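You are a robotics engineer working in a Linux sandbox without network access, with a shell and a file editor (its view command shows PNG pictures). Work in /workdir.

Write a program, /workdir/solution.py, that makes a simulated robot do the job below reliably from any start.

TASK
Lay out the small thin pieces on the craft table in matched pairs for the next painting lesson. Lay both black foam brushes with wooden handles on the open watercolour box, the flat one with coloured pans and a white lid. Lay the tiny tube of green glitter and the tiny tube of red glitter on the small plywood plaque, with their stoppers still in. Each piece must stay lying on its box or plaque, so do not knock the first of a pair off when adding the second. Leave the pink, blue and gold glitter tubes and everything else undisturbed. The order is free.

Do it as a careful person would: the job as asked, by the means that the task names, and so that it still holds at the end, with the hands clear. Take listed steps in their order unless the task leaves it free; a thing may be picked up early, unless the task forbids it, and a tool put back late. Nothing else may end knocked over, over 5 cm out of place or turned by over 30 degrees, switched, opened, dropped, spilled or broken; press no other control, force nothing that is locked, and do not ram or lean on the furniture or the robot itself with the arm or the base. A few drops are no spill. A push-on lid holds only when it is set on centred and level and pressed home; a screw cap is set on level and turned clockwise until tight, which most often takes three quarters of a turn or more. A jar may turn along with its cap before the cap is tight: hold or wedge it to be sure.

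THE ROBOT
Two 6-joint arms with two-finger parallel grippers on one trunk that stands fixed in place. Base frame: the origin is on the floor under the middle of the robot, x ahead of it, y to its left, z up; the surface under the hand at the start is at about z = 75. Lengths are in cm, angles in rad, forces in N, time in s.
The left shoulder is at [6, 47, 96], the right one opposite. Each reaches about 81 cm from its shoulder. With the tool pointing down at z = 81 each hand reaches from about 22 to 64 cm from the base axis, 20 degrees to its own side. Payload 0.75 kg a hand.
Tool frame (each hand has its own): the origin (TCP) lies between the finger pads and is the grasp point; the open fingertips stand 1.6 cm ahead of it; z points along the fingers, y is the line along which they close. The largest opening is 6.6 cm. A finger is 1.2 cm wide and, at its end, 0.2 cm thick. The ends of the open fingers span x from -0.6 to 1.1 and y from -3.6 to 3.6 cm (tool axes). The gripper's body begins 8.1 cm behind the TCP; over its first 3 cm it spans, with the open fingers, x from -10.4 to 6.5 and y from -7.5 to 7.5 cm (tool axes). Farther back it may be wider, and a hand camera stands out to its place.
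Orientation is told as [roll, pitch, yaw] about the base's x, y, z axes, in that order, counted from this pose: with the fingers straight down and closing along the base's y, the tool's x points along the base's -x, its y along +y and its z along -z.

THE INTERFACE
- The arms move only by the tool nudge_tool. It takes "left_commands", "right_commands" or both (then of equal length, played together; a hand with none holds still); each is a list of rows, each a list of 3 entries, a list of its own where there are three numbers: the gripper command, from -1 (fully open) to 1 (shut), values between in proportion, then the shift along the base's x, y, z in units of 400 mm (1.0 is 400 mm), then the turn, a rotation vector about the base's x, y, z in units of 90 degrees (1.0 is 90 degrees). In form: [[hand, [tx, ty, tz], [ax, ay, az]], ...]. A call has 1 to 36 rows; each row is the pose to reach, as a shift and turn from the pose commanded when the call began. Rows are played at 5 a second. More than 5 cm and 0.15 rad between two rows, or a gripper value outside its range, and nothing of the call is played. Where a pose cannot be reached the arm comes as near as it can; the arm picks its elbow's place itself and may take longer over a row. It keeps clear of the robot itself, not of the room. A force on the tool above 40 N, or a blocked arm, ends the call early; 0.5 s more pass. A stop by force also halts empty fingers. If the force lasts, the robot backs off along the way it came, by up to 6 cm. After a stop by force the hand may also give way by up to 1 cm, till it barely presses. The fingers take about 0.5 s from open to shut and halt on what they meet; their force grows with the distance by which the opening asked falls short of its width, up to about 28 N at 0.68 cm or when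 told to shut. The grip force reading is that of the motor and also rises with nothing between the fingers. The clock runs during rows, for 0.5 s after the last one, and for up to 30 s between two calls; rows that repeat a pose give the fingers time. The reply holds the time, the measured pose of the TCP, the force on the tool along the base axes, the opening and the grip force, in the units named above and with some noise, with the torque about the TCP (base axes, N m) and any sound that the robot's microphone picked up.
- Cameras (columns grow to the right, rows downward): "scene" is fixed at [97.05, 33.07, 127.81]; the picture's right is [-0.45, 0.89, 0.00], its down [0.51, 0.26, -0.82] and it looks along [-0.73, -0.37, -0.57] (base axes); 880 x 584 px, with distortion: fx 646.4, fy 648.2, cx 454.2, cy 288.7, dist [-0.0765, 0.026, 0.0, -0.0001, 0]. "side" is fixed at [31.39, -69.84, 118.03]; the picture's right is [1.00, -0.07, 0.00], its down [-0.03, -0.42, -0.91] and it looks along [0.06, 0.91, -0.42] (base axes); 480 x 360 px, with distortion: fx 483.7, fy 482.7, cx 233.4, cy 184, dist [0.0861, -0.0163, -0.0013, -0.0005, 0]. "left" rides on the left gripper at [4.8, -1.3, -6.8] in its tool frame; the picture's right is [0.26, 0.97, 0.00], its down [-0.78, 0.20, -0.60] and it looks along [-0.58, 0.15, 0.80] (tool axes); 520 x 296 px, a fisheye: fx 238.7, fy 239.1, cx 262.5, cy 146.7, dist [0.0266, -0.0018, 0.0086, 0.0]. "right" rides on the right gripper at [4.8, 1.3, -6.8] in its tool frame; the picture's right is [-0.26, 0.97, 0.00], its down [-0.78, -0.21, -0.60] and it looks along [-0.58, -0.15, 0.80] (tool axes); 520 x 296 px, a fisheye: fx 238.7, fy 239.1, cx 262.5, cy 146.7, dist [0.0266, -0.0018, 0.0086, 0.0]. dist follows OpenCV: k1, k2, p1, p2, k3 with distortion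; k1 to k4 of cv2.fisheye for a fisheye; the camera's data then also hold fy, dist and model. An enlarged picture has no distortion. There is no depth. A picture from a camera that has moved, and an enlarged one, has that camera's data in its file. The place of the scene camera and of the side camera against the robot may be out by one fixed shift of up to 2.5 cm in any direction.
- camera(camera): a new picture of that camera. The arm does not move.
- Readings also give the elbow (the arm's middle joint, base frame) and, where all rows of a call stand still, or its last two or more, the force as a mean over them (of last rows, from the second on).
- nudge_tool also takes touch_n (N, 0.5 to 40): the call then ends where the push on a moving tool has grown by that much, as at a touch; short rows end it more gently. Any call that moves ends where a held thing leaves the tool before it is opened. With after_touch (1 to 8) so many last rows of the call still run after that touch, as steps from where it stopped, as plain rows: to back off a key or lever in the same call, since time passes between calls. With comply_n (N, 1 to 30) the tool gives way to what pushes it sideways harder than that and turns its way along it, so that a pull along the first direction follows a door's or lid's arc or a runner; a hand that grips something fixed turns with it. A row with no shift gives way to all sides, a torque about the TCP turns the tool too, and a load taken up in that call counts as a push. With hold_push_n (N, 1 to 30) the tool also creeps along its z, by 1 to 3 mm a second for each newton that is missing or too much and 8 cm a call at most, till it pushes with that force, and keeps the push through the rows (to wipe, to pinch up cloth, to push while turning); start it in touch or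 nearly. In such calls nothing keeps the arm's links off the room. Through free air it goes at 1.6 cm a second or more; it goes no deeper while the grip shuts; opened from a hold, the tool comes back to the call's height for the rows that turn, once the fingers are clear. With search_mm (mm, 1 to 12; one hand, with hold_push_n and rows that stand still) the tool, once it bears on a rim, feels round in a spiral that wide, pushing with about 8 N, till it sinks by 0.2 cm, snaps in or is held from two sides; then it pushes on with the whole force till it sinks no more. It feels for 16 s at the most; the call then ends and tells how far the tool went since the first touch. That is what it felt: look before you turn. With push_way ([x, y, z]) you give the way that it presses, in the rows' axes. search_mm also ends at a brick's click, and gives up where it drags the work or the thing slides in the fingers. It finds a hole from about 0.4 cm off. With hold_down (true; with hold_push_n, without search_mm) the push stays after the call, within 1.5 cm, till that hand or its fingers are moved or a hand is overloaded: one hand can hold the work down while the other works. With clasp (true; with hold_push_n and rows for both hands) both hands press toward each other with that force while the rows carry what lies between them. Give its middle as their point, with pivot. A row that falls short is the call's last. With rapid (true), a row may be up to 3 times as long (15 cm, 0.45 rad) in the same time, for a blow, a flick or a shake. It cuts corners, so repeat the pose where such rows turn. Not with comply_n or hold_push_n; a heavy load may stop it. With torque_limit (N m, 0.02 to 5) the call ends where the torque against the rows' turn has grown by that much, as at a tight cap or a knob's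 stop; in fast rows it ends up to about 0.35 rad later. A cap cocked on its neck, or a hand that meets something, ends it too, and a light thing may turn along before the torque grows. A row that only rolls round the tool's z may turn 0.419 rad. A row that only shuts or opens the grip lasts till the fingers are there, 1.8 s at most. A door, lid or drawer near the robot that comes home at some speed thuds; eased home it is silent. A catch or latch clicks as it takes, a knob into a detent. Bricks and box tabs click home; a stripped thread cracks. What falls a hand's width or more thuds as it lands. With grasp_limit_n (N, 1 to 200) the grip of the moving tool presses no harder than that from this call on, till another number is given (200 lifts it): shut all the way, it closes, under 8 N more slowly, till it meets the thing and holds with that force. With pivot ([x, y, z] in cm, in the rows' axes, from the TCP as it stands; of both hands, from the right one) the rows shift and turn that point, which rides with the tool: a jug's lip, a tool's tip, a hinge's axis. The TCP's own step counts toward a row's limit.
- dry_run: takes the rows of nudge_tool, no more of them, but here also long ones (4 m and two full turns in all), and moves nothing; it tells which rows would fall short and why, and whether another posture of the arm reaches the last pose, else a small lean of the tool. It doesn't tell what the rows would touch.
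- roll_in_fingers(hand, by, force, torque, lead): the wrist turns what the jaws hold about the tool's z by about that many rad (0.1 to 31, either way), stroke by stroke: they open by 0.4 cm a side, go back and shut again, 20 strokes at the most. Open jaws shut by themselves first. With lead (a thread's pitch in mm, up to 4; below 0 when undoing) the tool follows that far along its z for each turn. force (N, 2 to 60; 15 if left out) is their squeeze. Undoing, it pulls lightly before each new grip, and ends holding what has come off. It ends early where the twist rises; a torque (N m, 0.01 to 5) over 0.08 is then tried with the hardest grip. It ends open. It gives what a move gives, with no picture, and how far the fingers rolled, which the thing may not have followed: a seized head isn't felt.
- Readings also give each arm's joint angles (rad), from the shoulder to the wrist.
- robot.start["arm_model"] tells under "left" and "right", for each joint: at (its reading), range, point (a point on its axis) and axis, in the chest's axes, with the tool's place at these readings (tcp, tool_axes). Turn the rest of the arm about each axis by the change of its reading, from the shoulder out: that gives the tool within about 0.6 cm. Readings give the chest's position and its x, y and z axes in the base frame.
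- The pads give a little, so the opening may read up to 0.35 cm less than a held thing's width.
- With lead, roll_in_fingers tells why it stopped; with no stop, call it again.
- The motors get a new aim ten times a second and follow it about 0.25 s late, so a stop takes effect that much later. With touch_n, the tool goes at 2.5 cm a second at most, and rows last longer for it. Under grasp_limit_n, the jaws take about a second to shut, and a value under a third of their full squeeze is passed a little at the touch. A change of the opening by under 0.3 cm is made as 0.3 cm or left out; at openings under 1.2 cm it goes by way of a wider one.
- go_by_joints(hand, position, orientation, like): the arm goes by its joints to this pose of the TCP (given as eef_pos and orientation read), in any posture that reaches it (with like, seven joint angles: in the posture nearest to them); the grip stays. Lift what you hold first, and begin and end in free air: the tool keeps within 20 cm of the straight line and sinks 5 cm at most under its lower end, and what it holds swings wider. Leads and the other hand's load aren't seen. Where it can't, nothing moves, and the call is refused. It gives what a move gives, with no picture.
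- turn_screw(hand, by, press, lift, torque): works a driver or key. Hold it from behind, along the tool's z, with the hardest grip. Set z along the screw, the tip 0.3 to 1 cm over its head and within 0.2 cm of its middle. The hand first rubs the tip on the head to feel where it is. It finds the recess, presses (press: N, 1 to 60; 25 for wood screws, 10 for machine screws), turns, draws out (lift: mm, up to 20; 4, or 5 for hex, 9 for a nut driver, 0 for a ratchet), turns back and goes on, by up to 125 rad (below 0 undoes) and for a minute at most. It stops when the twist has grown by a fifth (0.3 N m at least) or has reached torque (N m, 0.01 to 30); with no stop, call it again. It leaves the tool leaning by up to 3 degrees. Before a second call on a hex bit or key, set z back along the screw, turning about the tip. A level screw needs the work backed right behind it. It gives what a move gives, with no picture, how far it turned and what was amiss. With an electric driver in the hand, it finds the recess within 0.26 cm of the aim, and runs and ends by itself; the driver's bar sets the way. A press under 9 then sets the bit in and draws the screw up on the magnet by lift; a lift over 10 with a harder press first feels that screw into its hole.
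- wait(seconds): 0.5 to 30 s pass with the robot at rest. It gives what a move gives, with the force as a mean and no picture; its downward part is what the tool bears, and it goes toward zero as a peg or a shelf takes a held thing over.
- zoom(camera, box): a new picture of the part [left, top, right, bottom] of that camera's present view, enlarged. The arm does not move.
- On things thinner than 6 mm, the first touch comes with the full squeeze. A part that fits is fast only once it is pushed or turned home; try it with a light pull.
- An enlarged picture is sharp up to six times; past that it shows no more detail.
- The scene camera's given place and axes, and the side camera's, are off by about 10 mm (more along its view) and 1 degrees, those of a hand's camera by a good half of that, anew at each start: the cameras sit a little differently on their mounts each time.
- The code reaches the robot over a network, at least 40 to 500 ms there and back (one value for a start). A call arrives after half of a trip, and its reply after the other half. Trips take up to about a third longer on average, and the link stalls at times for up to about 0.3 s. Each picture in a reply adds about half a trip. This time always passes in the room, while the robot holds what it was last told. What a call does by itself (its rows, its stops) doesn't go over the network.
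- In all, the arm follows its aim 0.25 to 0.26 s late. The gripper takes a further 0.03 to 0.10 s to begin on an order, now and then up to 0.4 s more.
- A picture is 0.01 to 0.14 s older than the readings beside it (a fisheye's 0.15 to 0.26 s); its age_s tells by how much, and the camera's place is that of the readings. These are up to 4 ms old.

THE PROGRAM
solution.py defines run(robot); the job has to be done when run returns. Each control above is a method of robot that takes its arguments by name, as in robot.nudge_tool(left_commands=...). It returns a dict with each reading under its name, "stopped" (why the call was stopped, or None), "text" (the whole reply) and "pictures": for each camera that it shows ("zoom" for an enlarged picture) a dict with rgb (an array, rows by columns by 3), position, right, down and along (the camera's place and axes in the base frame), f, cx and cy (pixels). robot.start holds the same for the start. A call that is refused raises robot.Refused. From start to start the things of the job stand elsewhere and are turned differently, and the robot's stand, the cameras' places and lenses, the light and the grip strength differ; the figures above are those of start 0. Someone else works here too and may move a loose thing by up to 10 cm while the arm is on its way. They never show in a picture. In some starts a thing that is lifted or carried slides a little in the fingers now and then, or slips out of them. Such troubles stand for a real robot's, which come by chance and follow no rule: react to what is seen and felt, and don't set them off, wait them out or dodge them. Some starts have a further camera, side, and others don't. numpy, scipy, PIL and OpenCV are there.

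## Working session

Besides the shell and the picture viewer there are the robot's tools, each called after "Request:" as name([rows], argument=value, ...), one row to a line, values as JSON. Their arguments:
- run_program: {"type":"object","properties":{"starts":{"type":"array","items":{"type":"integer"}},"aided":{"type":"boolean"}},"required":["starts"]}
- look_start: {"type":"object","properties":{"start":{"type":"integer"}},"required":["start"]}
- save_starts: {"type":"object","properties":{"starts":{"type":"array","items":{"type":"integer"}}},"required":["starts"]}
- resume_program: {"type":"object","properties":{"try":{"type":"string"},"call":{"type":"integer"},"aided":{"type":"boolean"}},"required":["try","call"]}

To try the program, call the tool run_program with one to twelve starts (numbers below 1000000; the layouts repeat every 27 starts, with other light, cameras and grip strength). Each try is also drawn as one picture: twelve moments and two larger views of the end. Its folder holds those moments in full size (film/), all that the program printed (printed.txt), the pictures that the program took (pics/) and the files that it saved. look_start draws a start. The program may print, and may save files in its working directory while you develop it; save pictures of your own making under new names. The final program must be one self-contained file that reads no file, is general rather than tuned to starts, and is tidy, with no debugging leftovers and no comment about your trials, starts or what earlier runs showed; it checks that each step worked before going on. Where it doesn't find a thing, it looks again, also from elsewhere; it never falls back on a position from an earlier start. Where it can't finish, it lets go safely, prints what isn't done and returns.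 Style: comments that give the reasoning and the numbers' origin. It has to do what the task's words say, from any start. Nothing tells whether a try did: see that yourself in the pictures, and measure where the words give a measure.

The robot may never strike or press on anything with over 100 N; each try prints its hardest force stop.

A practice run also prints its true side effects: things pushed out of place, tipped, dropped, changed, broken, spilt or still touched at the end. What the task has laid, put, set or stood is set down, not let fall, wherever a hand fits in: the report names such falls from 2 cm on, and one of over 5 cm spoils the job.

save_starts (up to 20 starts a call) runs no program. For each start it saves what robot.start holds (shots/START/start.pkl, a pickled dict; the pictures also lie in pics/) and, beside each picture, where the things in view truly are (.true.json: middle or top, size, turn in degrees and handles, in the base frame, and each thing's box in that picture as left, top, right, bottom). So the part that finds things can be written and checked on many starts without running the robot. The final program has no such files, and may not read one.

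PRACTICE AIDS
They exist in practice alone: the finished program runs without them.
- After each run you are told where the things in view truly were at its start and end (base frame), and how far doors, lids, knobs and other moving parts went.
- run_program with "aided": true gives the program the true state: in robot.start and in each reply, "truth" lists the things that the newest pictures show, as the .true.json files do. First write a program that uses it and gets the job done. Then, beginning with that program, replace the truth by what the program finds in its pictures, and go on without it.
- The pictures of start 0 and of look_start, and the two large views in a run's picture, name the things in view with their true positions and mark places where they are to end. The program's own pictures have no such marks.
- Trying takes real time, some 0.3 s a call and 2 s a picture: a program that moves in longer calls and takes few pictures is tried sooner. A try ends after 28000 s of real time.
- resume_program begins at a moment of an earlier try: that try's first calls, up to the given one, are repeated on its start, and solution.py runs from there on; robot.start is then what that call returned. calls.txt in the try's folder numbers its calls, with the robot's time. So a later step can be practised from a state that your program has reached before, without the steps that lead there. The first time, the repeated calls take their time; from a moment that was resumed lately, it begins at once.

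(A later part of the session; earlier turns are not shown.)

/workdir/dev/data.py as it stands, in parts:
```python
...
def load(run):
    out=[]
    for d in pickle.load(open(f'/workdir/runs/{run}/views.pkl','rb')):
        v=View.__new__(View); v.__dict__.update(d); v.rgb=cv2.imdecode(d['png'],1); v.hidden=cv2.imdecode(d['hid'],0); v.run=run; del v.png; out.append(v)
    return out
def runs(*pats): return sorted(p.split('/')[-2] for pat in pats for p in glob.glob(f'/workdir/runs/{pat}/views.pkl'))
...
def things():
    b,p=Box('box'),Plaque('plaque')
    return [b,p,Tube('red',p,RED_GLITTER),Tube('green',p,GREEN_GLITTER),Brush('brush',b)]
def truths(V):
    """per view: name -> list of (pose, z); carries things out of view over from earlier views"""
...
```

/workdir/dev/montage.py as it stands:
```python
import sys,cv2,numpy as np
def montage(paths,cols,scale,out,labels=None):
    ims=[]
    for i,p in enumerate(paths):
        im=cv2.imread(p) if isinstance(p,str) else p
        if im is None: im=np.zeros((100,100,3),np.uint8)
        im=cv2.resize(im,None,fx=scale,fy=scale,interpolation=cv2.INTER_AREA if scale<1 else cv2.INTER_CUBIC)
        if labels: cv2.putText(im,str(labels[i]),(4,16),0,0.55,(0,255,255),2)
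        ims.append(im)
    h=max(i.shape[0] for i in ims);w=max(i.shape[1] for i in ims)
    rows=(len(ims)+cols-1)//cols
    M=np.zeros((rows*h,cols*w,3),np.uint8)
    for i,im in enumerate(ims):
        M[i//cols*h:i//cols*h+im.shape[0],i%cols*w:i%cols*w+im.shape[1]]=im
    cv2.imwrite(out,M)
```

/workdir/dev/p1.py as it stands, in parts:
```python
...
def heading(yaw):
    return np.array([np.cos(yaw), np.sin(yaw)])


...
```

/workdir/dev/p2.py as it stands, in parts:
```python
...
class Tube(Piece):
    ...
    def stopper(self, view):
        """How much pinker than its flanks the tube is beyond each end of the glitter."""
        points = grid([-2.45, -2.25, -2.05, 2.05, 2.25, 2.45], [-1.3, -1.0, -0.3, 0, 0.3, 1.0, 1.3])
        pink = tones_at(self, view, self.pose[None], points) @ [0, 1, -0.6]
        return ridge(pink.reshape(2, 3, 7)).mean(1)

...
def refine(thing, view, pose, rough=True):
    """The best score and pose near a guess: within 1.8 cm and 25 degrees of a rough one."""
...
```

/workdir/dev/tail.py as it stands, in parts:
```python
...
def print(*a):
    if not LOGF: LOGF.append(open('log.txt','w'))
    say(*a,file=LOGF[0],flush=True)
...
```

```bash
cd /workdir/runs/018_start182; grep -n "PLAN" log.txt; awk '/PLAN first foam brush left 3.8/{f=1} f' log.txt | cut -c1-230 | head -190
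```

```text
18:PLAN red glitter tube right 2.9 [0.   0.   0.42 0.   0.3 ] [ 52.35 -18.2    9.09  75.6    1.44]
64:PLAN red glitter tube right 2.9 [0.   0.   0.42 0.   0.3 ] [ 52.37 -18.26   9.08  75.6    1.44]
109:PLAN green glitter tube right 1.7 [ 3.14  0.   -0.28  0.    0.36] [ 50.92 -21.     9.08  75.6    0.15]
155:PLAN green glitter tube right 3.0 [ 0.    0.   -0.42  0.    0.3 ] [ 50.97 -21.07  12.22  75.6    0.  ]
202:PLAN first foam brush left 3.8 [0.   0.   0.42 0.3  0.3 ] [54.99  9.98  3.46 76.45  1.33]
248:PLAN second foam brush left 7.7 [ 3.14  0.   -0.28  0.3   0.36] [55.19 13.53  3.46 76.45  4.77]
280:PLAN first foam brush left 15.3 [ 3.14 -0.17 -0.28  2.5   0.07] [54.37 10.08  3.37 76.45  3.44]
307:PLAN first foam brush left 15.4 [0.   0.17 0.28 2.5  0.07] [55.82 10.25  3.36 76.45  3.  ]
332:PLAN first foam brush left 18.5 [ 3.14 -0.17 -0.28  2.5   0.07] [55.21  9.76  3.37 76.45  3.44]
360:PLAN first foam brush left 17.8 [0.   0.17 0.28 2.5  0.07] [56.88  9.93  3.38 76.45  3.  ]
388:PLAN first foam brush left 23.4 [ 3.14 -0.17 -0.28  0.3   0.07] [56.67  9.35  3.37 76.45  3.44]
437:PLAN first foam brush left 10.8 [ 3.14  0.   -0.56  2.5   0.25] [58.16  9.68  3.38 76.45  3.  ]
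PLAN first foam brush left 3.8 [0.   0.   0.42 0.3  0.3 ] [54.99  9.98  3.46 76.45  1.33]
   go l True [39.02 20.39 83.32] err [ 0.01 -0.   -0.07] [-0.35  0.17 -0.21] F 22 w 2.79
   look 172 [480, 447] 0.01 [-0.14 -0.11 -0.44] [ 2.09 -1.97 -3.22] piece in hand [-0.15  0.18  8.17] z 75.6 dyaw 3 tilt 1
     see first  OK [0.73] [35.7  22.19  5.79] vs truth [-0.6  -0.11] -1
   go l True [37.23 21.38 78.82] err [ 0.01 -0.12 -0.15] [-0.03  0.1   0.41] F 9 w 2.79
   look 174 [488, 461] 0.01 [-0.15 -0.03 -0.4 ] [ 1.84 -1.85 -3.71] piece in hand [-0.13  0.42  3.36] z 75.6 dyaw 2 tilt 1
     see first  OK [0.73] [35.76 22.16  5.8 ] vs truth [-0.54 -0.14] -1
   go l True [36.5  21.77 76.82] err [ 0.04 -0.03 -0.11] [-0.16  0.03  0.09] F 8 w 2.79
   look 176 [557, 521] 0.01 [-0.14 -0.02 -0.39] [ 1.74 -1.77 -3.92] piece in hand [-0.02  0.37  1.23] z 75.6 dyaw 1 tilt 1
     see first  OK [0.69] [35.8  22.15  5.79] vs truth [-0.5  -0.15] -1
   go l True [35.96 22.07 75.32] err [ 0.01 -0.02 -0.04] [-0.   -0.1   0.13] F 13 w 2.79
   look 178 [380, 342] 0.01 [-0.14 -0.03 -0.38] [ 1.65 -1.7  -4.07] piece in hand [-0.03  0.39 -0.35] z 75.6 dyaw 1 tilt 1
grasp [ 0.   -0.01  0.42  0.26  0.34] 0.81
FAULT drop
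   aim [54.99  9.98  3.46 76.45  1.33] [54.89  9.88 77.15 -2.82  0.23  0.42]
   go l True [48.12 14.15 80.63] err [-0.1   0.06 -0.04] [ 0.19  0.23 -0.58] F 28 w 0.81
   go l True [48.12 14.15 81.63] err [-0.01  0.03 -0.02] [-0.28  0.18 -0.06] F 10 w 2.52
   aim [54.99  9.98  3.46 76.45  1.33] [54.89  9.88 77.15 -2.82  0.23  0.42]
   go l True [54.89  9.88 81.15] err [ 0.04  0.02 -0.3 ] [-0.04  0.13  0.07] F 20 w 0.03
laid 184
   go l True [54.27  9.96 82.38] err [-0.07  0.04 -0.06] [0.01 0.11 0.01] F 25 w 0.96
   go l True [53.45 10.09 84.  ] err [-0.07  0.06  0.01] [0.01 0.11 0.01] F 24 w 0.96
   look 189 [493, 427] 0.01 [-0.78 -0.95  0.2 ] [ 3.01 -2.95 -3.47] piece in hand [-4.95 -7.17  4.6 ] z 76.9 dyaw 47 tilt 13
   go l True [34. 32. 92.] err [ 0.09 -0.04  0.38] [-0.19 -0.05 -0.16] F 14 w 0.96
     see waterc OK [0.95 0.77] [55.48  8.47  3.46] vs truth [-0.62  0.07] 0
     see plaque OK [0.57 0.  ] [ 51.79 -19.99   4.39] vs truth [-0.51  0.21] 1
     see red gl OK [0.69 0.  ] [ 52.   -18.24   8.99] vs truth [-0.44 -0.05] -7
     see green  OK [0.7 0. ] [ 51.04 -21.36  12.21] vs truth [-0.51 -0.14] -2
     see first  NO [ 0.02 -0.  ] [35.8  22.15  5.79] 
     see second NO [0.24 0.  ] [35.67  3.81  0.23] 
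   look 194 [721, 691] 0.02 [-0.05  0.01 -0.2 ] [ 2.66 -1.82 -3.54] 
   go l True [31.  8. 92.] err [-0.    0.13 -0.13] [-0.03  0.54  0.8 ] F 20 w 6.6
   look 196 [894, 851] 0.01 [-0.   -0.31 -0.31] [ 1.25 -3.14 -2.97] 
   go l True [47. 12. 92.] err [-0.06  0.03  0.01] [-0.24  0.09  0.16] F 28 w 6.6
   look 198 [819, 768] 0.01 [-0.17 -0.32 -0.32] [ 2.25 -2.61 -2.05] 
   go l True [34. 32. 92.] err [ 0.05 -0.19  0.25] [-0.22  0.04  0.05] F 15 w 6.6
   look 201 [830, 784] 0.02 [ 0.    0.11 -0.11] [-2.32 -1.62 -1.25] 
   go r True [31. -8. 92.] err [ 0.14 -0.18 -0.2 ] [ 0.15 -0.33  0.02] F 20 w 6.6
   look 203 [965, 910] 0.01 [ 0.02  0.35 -0.29] [-1.18 -2.8  -1.7 ] 
   go r True [ 47. -12.  92.] err [-0.15  0.02  0.18] [0.28 0.2  0.03] F 31 w 6.6
   look 205 [942, 885] 0.01 [-0.16  0.34 -0.24] [-2.1  -2.4  -2.51] 
   go r True [ 34. -32.  92.] err [0.17 0.1  0.02] [-0.02  0.08 -0.35] F 18 w 6.6
     see first  NO [0.03 0.02 0.01 0.01] [35.8  22.15  5.79] 
     see second OK [0.73 0.68 0.42 0.24] [35.66  3.81  0.22] vs truth [-0.54 -0.09] -0
     see first  OK [0.73 0.73 0.73 0.7 ] [48.25 13.49  4.33] vs truth [-0.35 -0.31] 3
survey 206 371.8 [('waterc', array([55.48,  8.47,  3.46])), ('plaque', array([ 51.79, -19.99,   4.39])), ('red gl', array([ 52.  , -18.24,   8.99])), ('green ', array([ 51.04, -21.36,  12.21])), ('first ', array([48.25, 13.49,  4.
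PLAN second foam brush left 7.7 [ 3.14  0.   -0.28  0.3   0.36] [55.19 13.53  3.46 76.45  4.77]
   go l True [38.1   4.36 83.26] err [ 0.02  0.09 -0.16] [0.01 0.45 0.39] F 27 w 2.82
   look 210 [802, 776] 0.01 [-0.53 -0.16 -0.55] [ 2.36 -3.49 -2.77] piece in hand [0.23 0.31 7.45] z 75.6 dyaw 1 tilt 0
     see second OK [0.74] [35.71  3.75  0.24] vs truth [-0.49 -0.15] 1
   go l True [36.88  4.04 78.76] err [ 0.11  0.04 -0.22] [0.01 0.27 0.21] F 8 w 2.82
   look 212 [646, 615] 0.01 [-0.6  -0.09 -0.54] [ 2.25 -3.43 -3.1 ] piece in hand [0.07 0.05 3.04] z 75.6 dyaw -1 tilt 0
     see second OK [0.65] [35.65  3.64  0.26] vs truth [-0.55 -0.26] 2
   go l True [36.26  3.8  76.76] err [-0.11  0.06 -0.14] [ 0.27 -0.14 -0.07] F 5 w 2.82
   look 214 [487, 477] 0.01 [-0.63 -0.07 -0.54] [ 2.18 -3.41 -3.27] piece in hand [0.36 0.01 0.95] z 75.6 dyaw -2 tilt 0
     see second OK [0.57] [35.34  3.65  0.24] vs truth [-0.86 -0.25] 1
   go l True [35.54  3.7  75.26] err [-0.01  0.07 -0.01] [-0.06  0.03 -0.14] F 9 w 2.82
   look 216 [252, 247] 0.01 [-0.64 -0.05 -0.54] [ 2.13 -3.33 -3.41] piece in hand [ 0.56  0.05 -0.53] z 75.6 dyaw -0 tilt 0
grasp [ 3.14 -0.   -0.29  0.32  0.36] 0.81
   aim [55.19 13.53  3.46 76.45  5.03] [55.01 13.39 77.1   0.32 -0.23 -0.29]
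   go l True [55.01 13.39 81.1 ] err [ 0.06  0.12 -0.21] [0.56 0.57 0.48] F 26 w 0.81
   look 220 [239, 204] 0.03 [-0.45 -0.5   0.05] [ 2.4  -2.5  -3.66] piece in hand [-0.43 -0.15 -0.29] z 81.9 dyaw 0 tilt 12
   go l True [55.01 13.39 78.1 ] err [-0.06  0.06 -0.08] [0.23 0.38 0.49] F 9 w 0.81
   look 223 [119, 89] 0.09 [-0.57 -0.57  0.07] [ 2.15 -2.39 -3.94] piece in hand [-0.43 -0.18 -0.22] z 78.4 dyaw -0 tilt 12
   go l True [55.01 13.39 77.1 ] err [ 0.09  0.13 -0.03] [0.49 0.01 0.37] F 7 w 0.81
   look 225 [74, 56] 0.16 [-0.57 -0.57  0.07] [ 2.15 -2.39 -3.94] piece in hand [-0.37 -0.21 -0.3 ] z 77.5 dyaw 0 tilt 13
laid 225
   go l True [54.57 13.76 78.32] err [ 0.04 -0.08  0.05] [ 0.14  0.28 -0.22] F 24 w 1.71
   go l True [52.55 14.43 84.  ] err [ 0.05  0.04 -0.04] [ 0.1   0.24 -0.34] F 23 w 1.71
   look 230 [464, 419] 0.01 [-0.45 -0.64  0.09] [ 2.42 -2.57 -3.78] piece in hand [-0.09 -0.1   7.51] z 77.0 dyaw -6 tilt 0
   go l True [34. 32. 92.] err [0.09 0.11 0.24] [ 0.04 -0.13 -0.53] F 15 w 1.71
     see waterc OK [0.6  0.57] [55.47  8.56  3.46] vs truth [-0.63  0.06] 0
     see plaque OK [0.57 0.  ] [ 51.79 -19.97   4.39] vs truth [-0.51  0.23] 1
     see red gl OK [0.69 0.  ] [ 52.   -18.24   9.  ] vs truth [-0.45 -0.05] -7
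     see green  OK [0.7 0. ] [ 51.04 -21.35  12.21] vs truth [-0.51 -0.14] -2
     see first  OK [0.74 0.73] [48.21 13.46  4.32] vs truth [-0.39 -0.34] 4
     see second OK [0.86 0.76] [54.89 13.59  3.37] vs truth [-0.51 -0.01] 0
survey 232 424.4 [('waterc', array([55.47,  8.56,  3.46])), ('plaque', array([ 51.79, -19.97,   4.39])), ('red gl', array([ 52.  , -18.24,   9.  ])), ('green ', array([ 51.04, -21.35,  12.21])), ('first ', array([48.21, 13.46,  4.
PLAN first foam brush left 15.3 [ 3.14 -0.17 -0.28  2.5   0.07] [54.37 10.08  3.37 76.45  3.44]
   go l True [45.08  9.55 83.54] err [-0.07 -0.   -0.23] [0.08 0.53 0.37] F 25 w 2.79
   look 235 [601, 569] 0.01 [-0.21 -0.46  0.19] [ 1.85 -3.06 -3.63] piece in hand [-3.11 -0.39  7.77] z 76.9 dyaw -4 tilt 13
     see first  OK [0.53] [47.95 13.73  4.25] vs truth [-0.65 -0.07] -1
   go l True [45.84 10.87 79.04] err [ 0.05 -0.01 -0.07] [0.09 0.1  0.29] F 8 w 2.79
   look 237 [307, 300] 0.01 [-0.28 -0.49  0.19] [ 1.72 -2.86 -3.98] piece in hand [-3.16 -0.77  3.2 ] z 76.9 dyaw 1 tilt 13
     see first  OK [0.48] [48.25 13.93  4.25] vs truth [-0.35  0.13] -1
   go l True [46.71 11.44 77.04] err [-0.06 -0.02 -0.11] [0.26 0.22 0.1 ] F 21 w 2.79
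   look 239 [97, 97] 0.03 [-0.28 -0.51  0.24] [ 1.69 -2.76 -4.1 ] piece in hand [-2.86 -0.65  1.  ] z 76.9 dyaw 0 tilt 13
     see first  OK [0.37] [47.95 13.94  4.24] vs truth [-0.65  0.14] -1
   go l True [46.82 11.73 75.54] err [ 0.23 -0.52  1.32] [-0.55 -1.08  0.06] F 22 w 2.1
   look 242 [61, 59] 0.09 [-0.33 -0.55  0.23] [ 1.71 -2.64 -4.21] piece in hand [-2.93 -0.17  0.93] z 76.8 dyaw 2 tilt 13
   go l True [46.82 11.73 75.54] err [ 0.28 -0.57  1.34] [-0.56 -1.31  0.48] F 20 w 2.04
   look 244 [56, 56] 0.09 [-0.31 -0.57  0.26] [ 1.62 -2.7  -4.19] piece in hand [-2.9  -0.05  0.92] z 76.8 dyaw 2 tilt 13
   go l False [46.82 11.73 75.54] err [ 0.32 -0.57  1.37] [-0.37 -1.7   0.59] F 21 w 2.01
grasp None 2.01
   go l True [46.67 10.93 78.4 ] err [-0.08  0.41 -0.86] [0.82 0.74 0.24] F 21 w 2.01
   go l True [44.91 10.07 84.  ] err [-0.09  0.13 -0.48] [ 0.27  0.5  -0.2 ] F 9 w 2.01
   look 248 [692, 645] 0.01 [-0.23 -0.54  0.21] [ 1.77 -2.99 -3.83] piece in hand [-2.8  -0.32  7.94] z 76.8 dyaw 1 tilt 13
   go l True [34. 32. 92.] err [ 0.09  0.13 -0.1 ] [ 0.39  0.04 -0.42] F 16 w 2.01
     see waterc OK [0.61 0.59] [55.65  8.44  3.45] vs truth [-0.55  0.04] -0
     see plaque OK [0.57 0.  ] [ 51.79 -19.97   4.4 ] vs truth [-0.51  0.23] 1
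     see red gl OK [0.68 0.  ] [ 52.   -18.24   8.99] vs truth [-0.45 -0.05] -7
     see green  OK [0.7 0. ] [ 51.05 -21.36  12.21] vs truth [-0.5  -0.14] -2
     see first  OK [0.74 0.42] [48.22 13.46  4.32] vs truth [-0.38 -0.34] 4
     see second OK [0.86 0.79] [55.1  13.47  3.36] vs truth [-0.5  -0.03] 1
survey 250 453.2 [('waterc', array([55.65,  8.44,  3.45])), ('plaque', array([ 51.79, -19.97,   4.4 ])), ('red gl', array([ 52.  , -18.24,   8.99])), ('green ', array([ 51.05, -21.36,  12.21])), ('first ', array([48.22, 13.46,  4.
PLAN first foam brush left 15.4 [0.   0.17 0.28 2.5  0.07] [55.82 10.25  3.36 76.45  3.  ]
   go l True [45.1   9.54 83.54] err [ 0.09 -0.06 -0.33] [ 0.03  0.57 -0.01] F 25 w 2.82
   look 253 [706, 662] 0.01 [-0.28 -0.73  0.2 ] [ 2.35 -2.63 -3.14] piece in hand [3.39 0.42 7.84] z 76.8 dyaw -4 tilt 13
     see first  OK [0.76] [48.38 13.45  4.34] vs truth [-0.22 -0.35] 5
   go l True [46.55 10.4  79.04] err [ 0.08  0.03 -0.09] [-0.57  0.43  0.48] F 7 w 2.82
   look 255 [398, 361] 0.01 [-0.36 -0.8   0.2 ] [ 2.5  -2.47 -3.64] piece in hand [3.16 0.2  3.26] z 76.8 dyaw -4 tilt 13
     see first  OK [0.74] [48.41 13.43  4.35] vs truth [-0.19 -0.37] 5
   go l True [47.13 10.79 77.04] err [ 0.12  0.01 -0.1 ] [-0.11  0.3   0.14] F 25 w 2.82
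   look 257 [229, 197] 0.01 [-0.4  -0.81  0.17] [ 2.51 -2.45 -3.71] piece in hand [3.14 0.19 1.06] z 76.8 dyaw -5 tilt 13
     see first  OK [0.75] [48.47 13.39  4.37] vs truth [-0.13 -0.41] 7
   go l True [47.65 11.04 75.54] err [ 0.11 -0.51  1.36] [-0.35  1.26 -0.43] F 29 w 2.1
   look 260 [155, 118] 0.02 [-0.42 -0.78  0.23] [ 2.55 -2.36 -3.62] piece in hand [ 3.15 -0.09  1.02] z 76.8 dyaw -3 tilt 13
   go l False [47.65 11.04 75.54] err [ 0.34 -0.6   1.39] [-0.23  1.34 -0.59] F 30 w 2.1
grasp None 2.1
   go l True [47.57 10.15 78.43] err [ 0.14 -0.04 -0.24] [ 0.11  0.01 -0.  ] F 24 w 2.04
   go l True [45.99  9.05 84.  ] err [-0.    0.16 -0.45] [ 0.09 -0.29  0.27] F 9 w 2.04
   look 264 [664, 601] 0.01 [-0.34 -0.77  0.17] [ 2.58 -2.64 -3.24] piece in hand [3.09 0.08 7.98] z 76.8 dyaw -2 tilt 13
   go l True [34. 32. 92.] err [-0.03  0.06  0.11] [ 0.26 -0.43 -0.03] F 16 w 2.04
     see waterc OK [0.61 0.6 ] [56.36  8.26  3.47] vs truth [-0.54  0.06] 1
     see plaque OK [0.57 0.12] [ 51.77 -20.     4.39] vs truth [-0.53  0.2 ] 0
     see red gl OK [0.69 0.  ] [ 52.   -18.23   9.  ] vs truth [-0.45 -0.05] -7
     see green  OK [0.7 0. ] [ 51.04 -21.35  12.21] vs truth [-0.51 -0.14] -2
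     see first  OK [0.75 0.75] [48.86 13.36  4.43] vs truth [-0.24 -0.24] 5
     see second OK [0.86 0.85] [55.72 13.27  3.37] vs truth [-0.48 -0.03] 0
survey 266 483.4 [('waterc', array([56.36,  8.26,  3.47])), ('plaque', array([ 51.77, -20.  ,   4.39])), ('red gl', array([ 52.  , -18.23,   9.  ])), ('green ', array([ 51.04, -21.35,  12.21])), ('first ', array([48.86, 13.36,  4.
PLAN first foam brush left 18.5 [ 3.14 -0.17 -0.28  2.5   0.07] [55.21  9.76  3.37 76.45  3.44]
   go l True [46.18  9.13 83.54] err [-0.11  0.04 -0.29] [0.06 0.58 0.21] F 27 w 2.82
   look 269 [606, 583] 0.01 [-0.23 -0.4   0.2 ] [ 1.91 -3.13 -3.45] piece in hand [-2.79 -0.52  7.67] z 76.8 dyaw -5 tilt 13
     see first  OK [0.56] [48.36 13.41  4.36] vs truth [-0.74 -0.19] 1
   go l True [46.57 10.34 79.04] err [ 0.07  0.02 -0.08] [0.47 0.18 0.41] F 8 w 2.82
   look 271 [496, 482] 0.01 [-0.24 -0.46  0.2 ] [ 1.86 -2.95 -3.85] piece in hand [-3.18 -0.79  3.29] z 76.8 dyaw -1 tilt 13
     see first  OK [0.48] [48.58 13.69  4.35] vs truth [-0.52  0.09] 0
   go l True [47.31 11.05 77.04] err [ 0.05  0.05 -0.04] [0.01 0.33 0.03] F 8 w 2.82
   look 273 [232, 218] 0.02 [-0.27 -0.49  0.23] [ 1.84 -2.87 -3.98] piece in hand [-2.78 -0.7   1.15] z 76.8 dyaw -0 tilt 13
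     see first  OK [0.37] [48.34 13.57  4.34] vs truth [-0.76 -0.03] -1
   go l True [47.44 11.25 75.54] err [ 0.23 -0.21  0.8 ] [ 0.09 -0.58  0.01] F 20 w 2.46
   look 276 [93, 84] 0.03 [-0.32 -0.49  0.26] [ 1.86 -2.82 -4.05] piece in hand [-2.9  -0.51  0.47] z 76.8 dyaw 1 tilt 12
   go l True [47.44 11.25 75.54] err [ 0.22 -0.22  0.81] [ 0.05 -0.98  0.22] F 22 w 2.46
   look 278 [191, 181] 0.01 [-0.33 -0.53  0.25] [ 1.82 -2.85 -4.05] piece in hand [-2.95 -0.47  0.44] z 76.8 dyaw 1 tilt 12
   go l True [47.44 11.25 75.54] err [ 0.2  -0.26  0.8 ] [-0.17 -0.96  0.13] F 16 w 2.55
   look 280 [182, 170] 0.01 [-0.32 -0.53  0.24] [ 1.81 -2.84 -4.02] piece in hand [-2.95 -0.46  0.44] z 76.8 dyaw 2 tilt 12
grasp None 2.01
   go l True [47.37 10.66 77.81] err [-0.36  0.19 -0.81] [-0.19  0.79 -0.03] F 23 w 2.91
   go l True [45.59  9.47 84.  ] err [-0.33 -0.12 -0.57] [-0.16  0.9  -0.03] F 10 w 2.91
   look 286 [699, 663] 0.01 [-0.21 -0.46  0.18] [ 1.85 -3.09 -3.57] piece in hand [-3.15 -0.61  8.05] z 76.7 dyaw 0 tilt 12
   go l True [34. 32. 92.] err [-0.03  0.01 -0.1 ] [ 0.15  0.03 -0.06] F 15 w 2.91
     see waterc OK [0.63 0.6 ] [56.88  8.12  3.47] vs truth [-0.62  0.12] -0
     see plaque OK [0.57 0.  ] [ 51.78 -20.     4.39] vs truth [-0.52  0.2 ] 1
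     see red gl OK [0.68 0.  ] [ 52.   -18.24   8.99] vs truth [-0.45 -0.06] -7
     see green  OK [0.7 0. ] [ 51.04 -21.35  12.21] vs truth [-0.51 -0.14] -2
     see first  OK [0.75 0.57] [48.55 13.27  4.38] vs truth [-0.45 -0.33] 2
     see second OK [0.86 0.77] [56.1  13.13  3.38] vs truth [-0.5   0.03] 1
survey 288 521.2 [('waterc', array([56.88,  8.12,  3.47])), ('plaque', array([ 51.78, -20.  ,   4.39])), ('red gl', array([ 52.  , -18.24,   8.99])), ('green ', array([ 51.04, -21.35,  12.21])), ('first ', array([48.55, 13.27,  4.
PLAN first foam brush left 17.8 [0.   0.17 0.28 2.5  0.07] [56.88  9.93  3.38 76.45  3.  ]
   go l True [45.65  9.18 83.54] err [ 0.01 -0.11 -0.31] [-0.71  0.34  0.4 ] F 28 w 2.91
   look 291 [698, 663] 0.01 [-0.31 -0.74  0.16] [ 2.53 -2.67 -3.16] piece in hand [3.49 0.51 8.05] z 76.7 dyaw -2 tilt 12
     see first  OK [0.75] [48.77 13.34  4.41] vs truth [-0.23 -0.26] 4
   go l True [47.15 10.18 79.04] err [-0.06  0.09 -0.18] [ 0.07 -0.11  0.1 ] F 9 w 2.91
   look 293 [443, 420] 0.01 [-0.37 -0.77  0.18] [ 2.55 -2.49 -3.51] piece in hand [3.01 0.49 3.25] z 76.7 dyaw -3 tilt 12
     see first  OK [0.73] [48.79 13.4   4.41] vs truth [-0.21 -0.2 ] 3
   go l True [47.67 10.69 77.04] err [-0.05  0.15 -0.05] [ 0.1  -0.01  0.13] F 7 w 2.91
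   look 295 [186, 175] 0.01 [-0.36 -0.79  0.18] [ 2.56 -2.38 -3.61] piece in hand [2.85 0.41 1.2 ] z 76.7 dyaw -3 tilt 12
     see first  OK [0.71] [48.9  13.33  4.44] vs truth [-0.1  -0.27] 5
   go l True [48.23 10.94 75.54] err [ 0.2  -0.33  0.8 ] [-0.26  0.98 -0.12] F 30 w 1.95
   look 298 [77, 74] 0.03 [-0.38 -0.79  0.24] [ 2.66 -2.21 -3.57] piece in hand [2.95 0.02 0.53] z 76.7 dyaw -3 tilt 11
   go l True [48.23 10.94 75.54] err [ 0.23 -0.32  0.81] [ 0.08  1.19 -0.11] F 17 w 1.98
   look 300 [60, 56] 0.03 [-0.43 -0.8   0.23] [ 2.58 -2.3  -3.56] piece in hand [2.98 0.05 0.47] z 76.7 dyaw -2 tilt 11
   go l True [48.23 10.94 75.54] err [ 0.21 -0.35  0.85] [-0.37  0.67 -0.53] F 24 w 1.98
   look 302 [65, 63] 0.03 [-0.39 -0.79  0.22] [ 2.63 -2.14 -3.56] piece in hand [ 2.97 -0.06  0.47] z 76.7 dyaw -2 tilt 11
grasp None 1.68
   go l True [48.26 10.31 77.83] err [-0.03  0.33 -0.81] [ 0.24 -0.67  0.37] F 8 w 2.61
   go l True [46.69  8.96 84.  ] err [-0.14  0.19 -0.71] [ 0.2  -0.68  0.66] F 8 w 2.61
   look 308 [810, 771] 0.01 [-0.32 -0.73  0.14] [ 2.59 -2.63 -3.07] piece in hand [3.02 0.83 7.92] z 76.7 dyaw 5 tilt 11
   go l True [34. 32. 92.] err [-0.04  0.01 -0.09] [ 0.5  -0.02  0.37] F 15 w 2.61
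     see waterc OK [0.64 0.62] [57.95  7.87  3.48] vs truth [-0.65  0.17] 0
     see plaque OK [0.57 0.24] [ 51.8  -19.96   4.4 ] vs truth [-0.5   0.24] 1
     see red gl OK [0.69 0.48] [ 52.   -18.23   8.99] vs truth [-0.45 -0.05] -7
     see green  OK [0.7 0. ] [ 51.04 -21.36  12.2 ] vs truth [-0.51 -0.14] -2
     see first  OK [0.76 0.75] [49.72 13.43  4.61] vs truth [-0.18 -0.17] 4
     see second OK [0.86 0.84] [57.18 12.86  3.37] vs truth [-0.42 -0.04] 1
survey 310 562.1 [('waterc', array([57.95,  7.87,  3.48])), ('plaque', array([ 51.8 , -19.96,   4.4 ])), ('red gl', array([ 52.  , -18.23,   8.99])), ('green ', array([ 51.04, -21.36,  12.2 ])), ('first ', array([49.72, 13.43,  4.
PLAN first foam brush left 23.4 [ 3.14 -0.17 -0.28  0.3   0.07] [56.67  9.35  3.37 76.45  3.44]
   go l True [48.06 10.98 83.54] err [-0.04  0.26 -0.45] [0.18 0.8  0.22] F 29 w 2.91
   look 313 [568, 545] 0.01 [-0.25 -0.35  0.19] [ 2.11 -3.07 -3.25] piece in hand [-0.33 -0.48  6.95] z 76.7 dyaw -4 tilt 11
     see first  OK [0.66] [49.29 13.54  4.53] vs truth [-0.61 -0.06] -1
```

View /workdir/runs/018_start182/film.png

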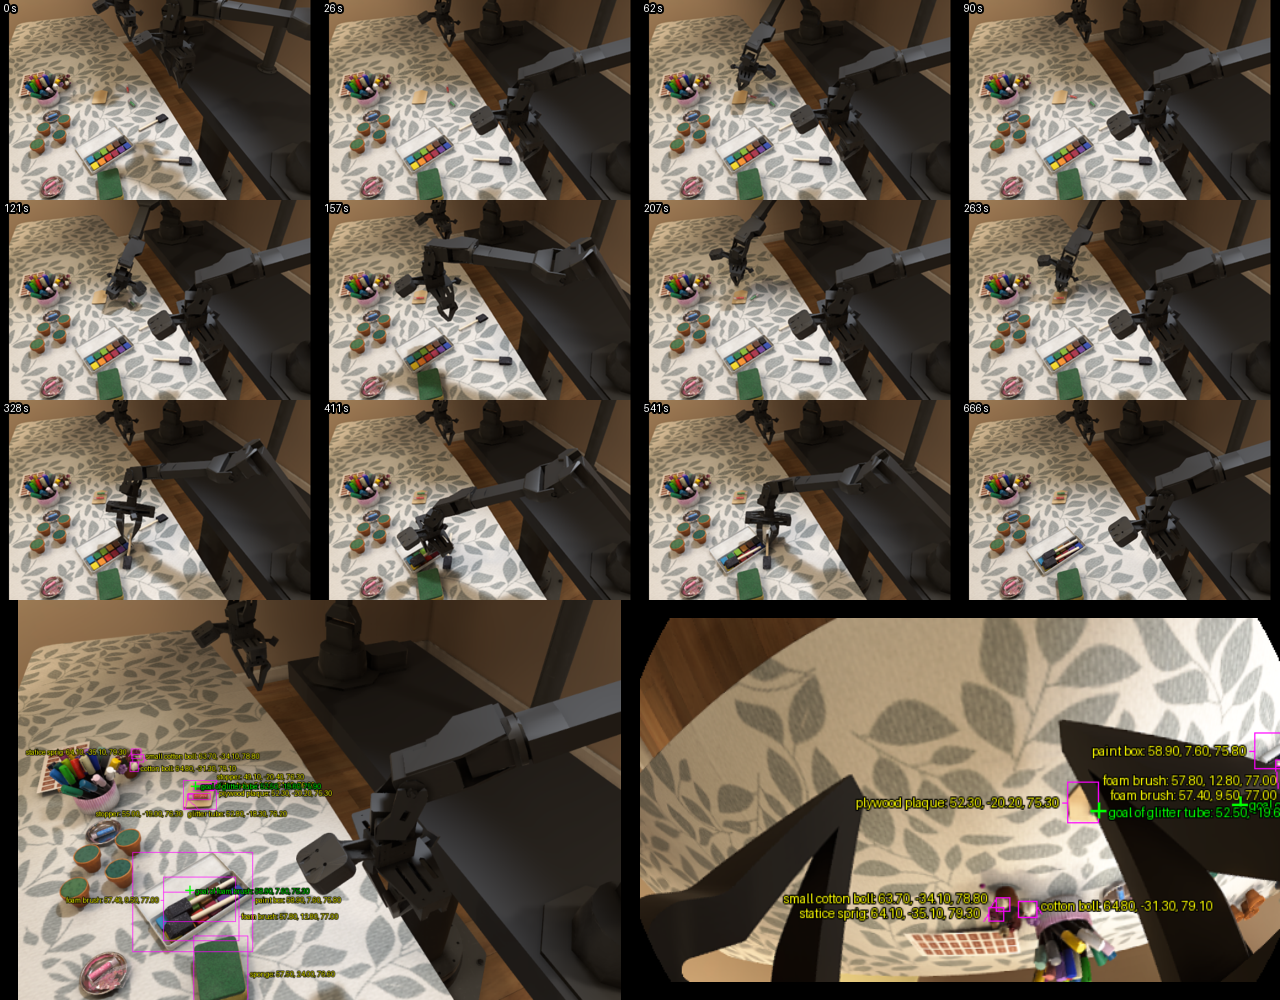

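```bash
cd /workdir/dev; cat > t19.py <<'E'
from data import *
V=load('018_start163')
for v in V:
    if v.tag=='retire' and v.side!='scene':
        print(v.n,v.side,[(t['name'][:7],t['centre'],t['tilt']) for t in v.truth if t['name'] in('glitter tube','stopper','plywood plaque') and t['centre'][1]<0])
R=[v for v in V if v.tag=='retire' and v.side!='scene']
montage([v.rgb for v in R[:4]],2,0.8,'/workdir/view/m163.png',[str(v.n) for v in R[:4]])
E
python t19.py; grep -n "survey\|PLAN" ../runs/018_start163/log.txt | cut -c1-330
```

```text
37 right [('glitter', [46.5, -4.7, 75.6], 89), ('plywood', [52.5, -6.3, 75.3], 0), ('glitter', [34.7, -15.2, 75.6], 89), ('stopper', [45.1, -6.5, 75.7], 89), ('glitter', [68.0, -10.3, 75.8], 88)]
75 right [('glitter', [46.5, -4.7, 75.6], 89), ('plywood', [52.5, -6.3, 75.3], 0), ('glitter', [51.6, -4.6, 76.2], 89), ('stopper', [45.1, -6.5, 75.7], 89), ('stopper', [53.8, -3.9, 76.3], 89), ('glitter', [68.0, -10.3, 75.8], 88)]
103 right [('glitter', [52.0, -7.9, 76.2], 90), ('plywood', [52.5, -6.3, 75.3], 0), ('glitter', [51.6, -4.5, 76.2], 89), ('stopper', [49.9, -8.7, 76.2], 90), ('stopper', [53.8, -3.9, 76.3], 89), ('glitter', [68.0, -10.3, 75.8], 88)]
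145 left [('glitter', [52.0, -7.9, 76.2], 90), ('plywood', [52.5, -6.3, 75.3], 0), ('glitter', [51.6, -4.5, 76.2], 89), ('stopper', [53.8, -3.9, 76.3], 89), ('stopper', [49.9, -8.7, 76.2], 90)]
167 left [('glitter', [52.0, -7.9, 76.2], 90), ('plywood', [52.5, -6.3, 75.3], 0), ('glitter', [51.6, -4.5, 76.2], 89), ('stopper', [53.8, -3.9, 76.3], 89), ('stopper', [49.9, -8.7, 76.2], 90)]
17:survey 17 26.4 [('waterc', array([48.23, 12.35,  4.48])), ('plaque', array([52.33, -6.21,  5.52])), ('red gl', array([ 34.57, -14.76,   1.4 ])), ('green ', array([35.28, -4.54,  4.99])), ('first ', array([30.88,  7.85,  4.57])), ('second', array([28.04, 22.26,  2.38]))] [False, False, False, False]
18:PLAN green glitter tube right 5.7 [ 3.14  0.   -0.42  0.    0.3 ] [51.64 -4.48  9.71 75.6   3.13]
62:survey 53 99.0 [('waterc', array([48.49, 12.39,  4.48])), ('plaque', array([52.33, -6.2 ,  5.54])), ('red gl', array([ 34.49, -14.89,   1.31])), ('green ', array([46.55, -4.32,  0.9 ])), ('first ', array([30.79,  7.93,  4.54])), ('second', array([28.1 , 22.16,  2.38]))] [False, False, False, False]
63:PLAN red glitter tube right 6.0 [0.   0.   0.42 0.   0.3 ] [51.62 -4.48  9.73 75.6   3.21]
94:survey 78 149.0 [('waterc', array([48.5 , 12.4 ,  4.48])), ('plaque', array([52.31, -6.18,  5.56])), ('red gl', array([50.72, -4.68,  9.69])), ('green ', array([46.3 , -4.43,  0.89])), ('first ', array([30.79,  7.94,  4.54])), ('second', array([28.11, 22.17,  2.38]))] [True, False, False, False]
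95:PLAN green glitter tube right 7.0 [ 0.    0.   -0.42  0.    0.3 ] [52.78 -7.34 12.83 75.6   0.52]
143:survey 119 213.5 [('waterc', array([48.5 , 12.4 ,  4.49])), ('plaque', array([52.61, -6.12,  5.55])), ('red gl', array([50.72, -4.59,  9.68])), ('green ', array([51.88, -7.73,  3.51])), ('first ', array([30.78,  7.93,  4.54])), ('second', array([28.1 , 22.16,  2.38]))] [True, True, False, False]
144:PLAN first foam brush left 0.6 [0.   0.   0.   0.3  0.48] [43.73 13.5   4.49 76.45  0.54]
179:survey 147 259.9 [('waterc', array([48.41, 12.38,  4.47])), ('plaque', array([52.6 , -6.1 ,  5.56])), ('red gl', array([50.72, -4.59,  9.69])), ('green ', array([51.88, -7.73,  3.51])), ('first ', array([43.84, 13.65,  4.48])), ('second', array([28.07, 22.19,  2.37]))] [True, True, True, False]
180:PLAN second foam brush left 1.2 [3.14 0.   0.14 0.3  0.41] [47.05 12.91  7.63 76.45  0.01]
224:survey 183 322.6 [('waterc', array([48.5 , 12.45,  4.48])), ('plaque', array([52.59, -6.1 ,  5.56])), ('red gl', array([50.72, -4.59,  9.68])), ('green ', array([51.88, -7.73,  3.51])), ('first ', array([42.99, 13.77,  4.33])), ('second', array([45.47, 13.65,  1.17]))] [True, True, True, True]
```

View /workdir/view/m163.png

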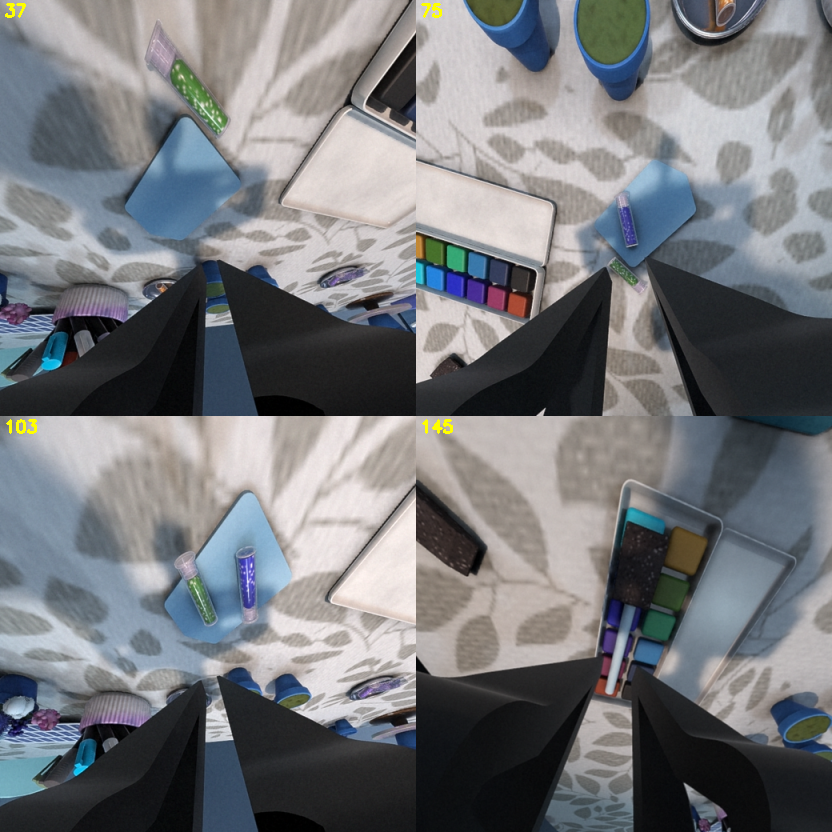

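```bash
cd /workdir/dev; cat > t20.py <<'E'
from data import *
for run in runs('01[4-8]*'):
    V=load(run); TR=truths(V); TH=things(); msg=[]
    for v,tr in zip(V,TR):
        if v.tag=='retire' and v.side!='scene' and 'plaque' in tr:
            TH[1].pose=tr['plaque'][0][0]
            for th in TH[2:4]:
                if th.name not in tr: continue
                p,z=tr[th.name][0]
                if z<76.1 or np.linalg.norm(p[:2]-v.hand[:2])>7: continue
                th.under=[TH[1]]
                s=refine(th,v,p); th.pose=s.pose
                if s.score<.3: continue
                st=th.stopper(v)
                inn=any(t['name']=='stopper' and 2.1<np.linalg.norm(np.array(t['centre'][:2])-p[:2]-.37*heading(p[2]))<2.4 and abs(t['centre'][2]-z)<.2 for t in v.truth)
                msg.append(f"{th.name[0]}{v.n}{'' if inn else '!OUT'} {st[0]:.2f}/{st[1]:.2f}")
    print(run,' | '.join(msg),flush=True)
E
python t20.py
```

```text
015_start138 g41 -0.02/0.16 | r66 -0.00/0.14 | g66 -0.01/nan
015_start140 g61 0.00/0.11
015_start141 r38 -0.00/0.11 | r61 0.01/0.10 | g61 -0.03/0.13
015_start143 g38 0.01/0.14 | r65 0.01/0.14 | g65 -0.02/nan
015_start144 r40 0.02/0.15 | r63 nan/0.15 | g63 0.01/0.16
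015_start145 r38 0.02/0.17 | r68 0.02/0.16 | g68 0.01/0.14
016_start148 r65 nan/0.15
016_start150 r38 0.02/0.12 | r63 0.01/0.13 | g63 -0.01/0.11
016_start151 g79 -0.00/0.12 | g116 nan/0.12
016_start153 r44 -0.01/0.17 | r68 -0.02/0.17 | g68 -0.01/0.15
016_start154 g39 -0.03/0.15 | r62 -0.02/0.13 | g62 -0.04/0.14
016_start155 r38 0.02/0.15 | r62 0.03/0.16 | g62 0.01/0.14
017_start146 r39 0.03/0.16 | r64 0.02/0.14 | g64 nan/0.17
017_start147 g41 0.02/0.13 | r65 -0.01/0.15 | g65 0.00/0.11
017_start156 g39 0.00/0.14 | r63 0.03/0.14 | g63 -0.00/0.13
017_start158 g40 0.01/0.14 | r64 -0.01/0.15 | g64 -0.01/0.14
017_start159 r68 nan/0.13 | g68 -0.01/0.14
017_start160 r39 -0.00/0.15 | r63 -0.02/0.15 | g63 -0.01/0.16
017_start161 r66 -0.00/0.13
018_start163 r103 0.01/0.10
018_start167 r77 nan/0.15 | g77 -0.01/nan | r101 0.01/0.16
018_start170 r103 0.02/0.11 | g103!OUT 0.02/0.10 | r150 0.00/0.14 | g150 -0.01/0.13
018_start175 r99 nan/0.14 | r138 nan/0.16
018_start178 r98 0.05/0.13 | r137 0.12/0.12 | g137 0.03/0.15
018_start182 r76 0.02/0.16 | r113 0.02/0.15 | r153 0.09/0.15 | g153 0.00/0.15
```

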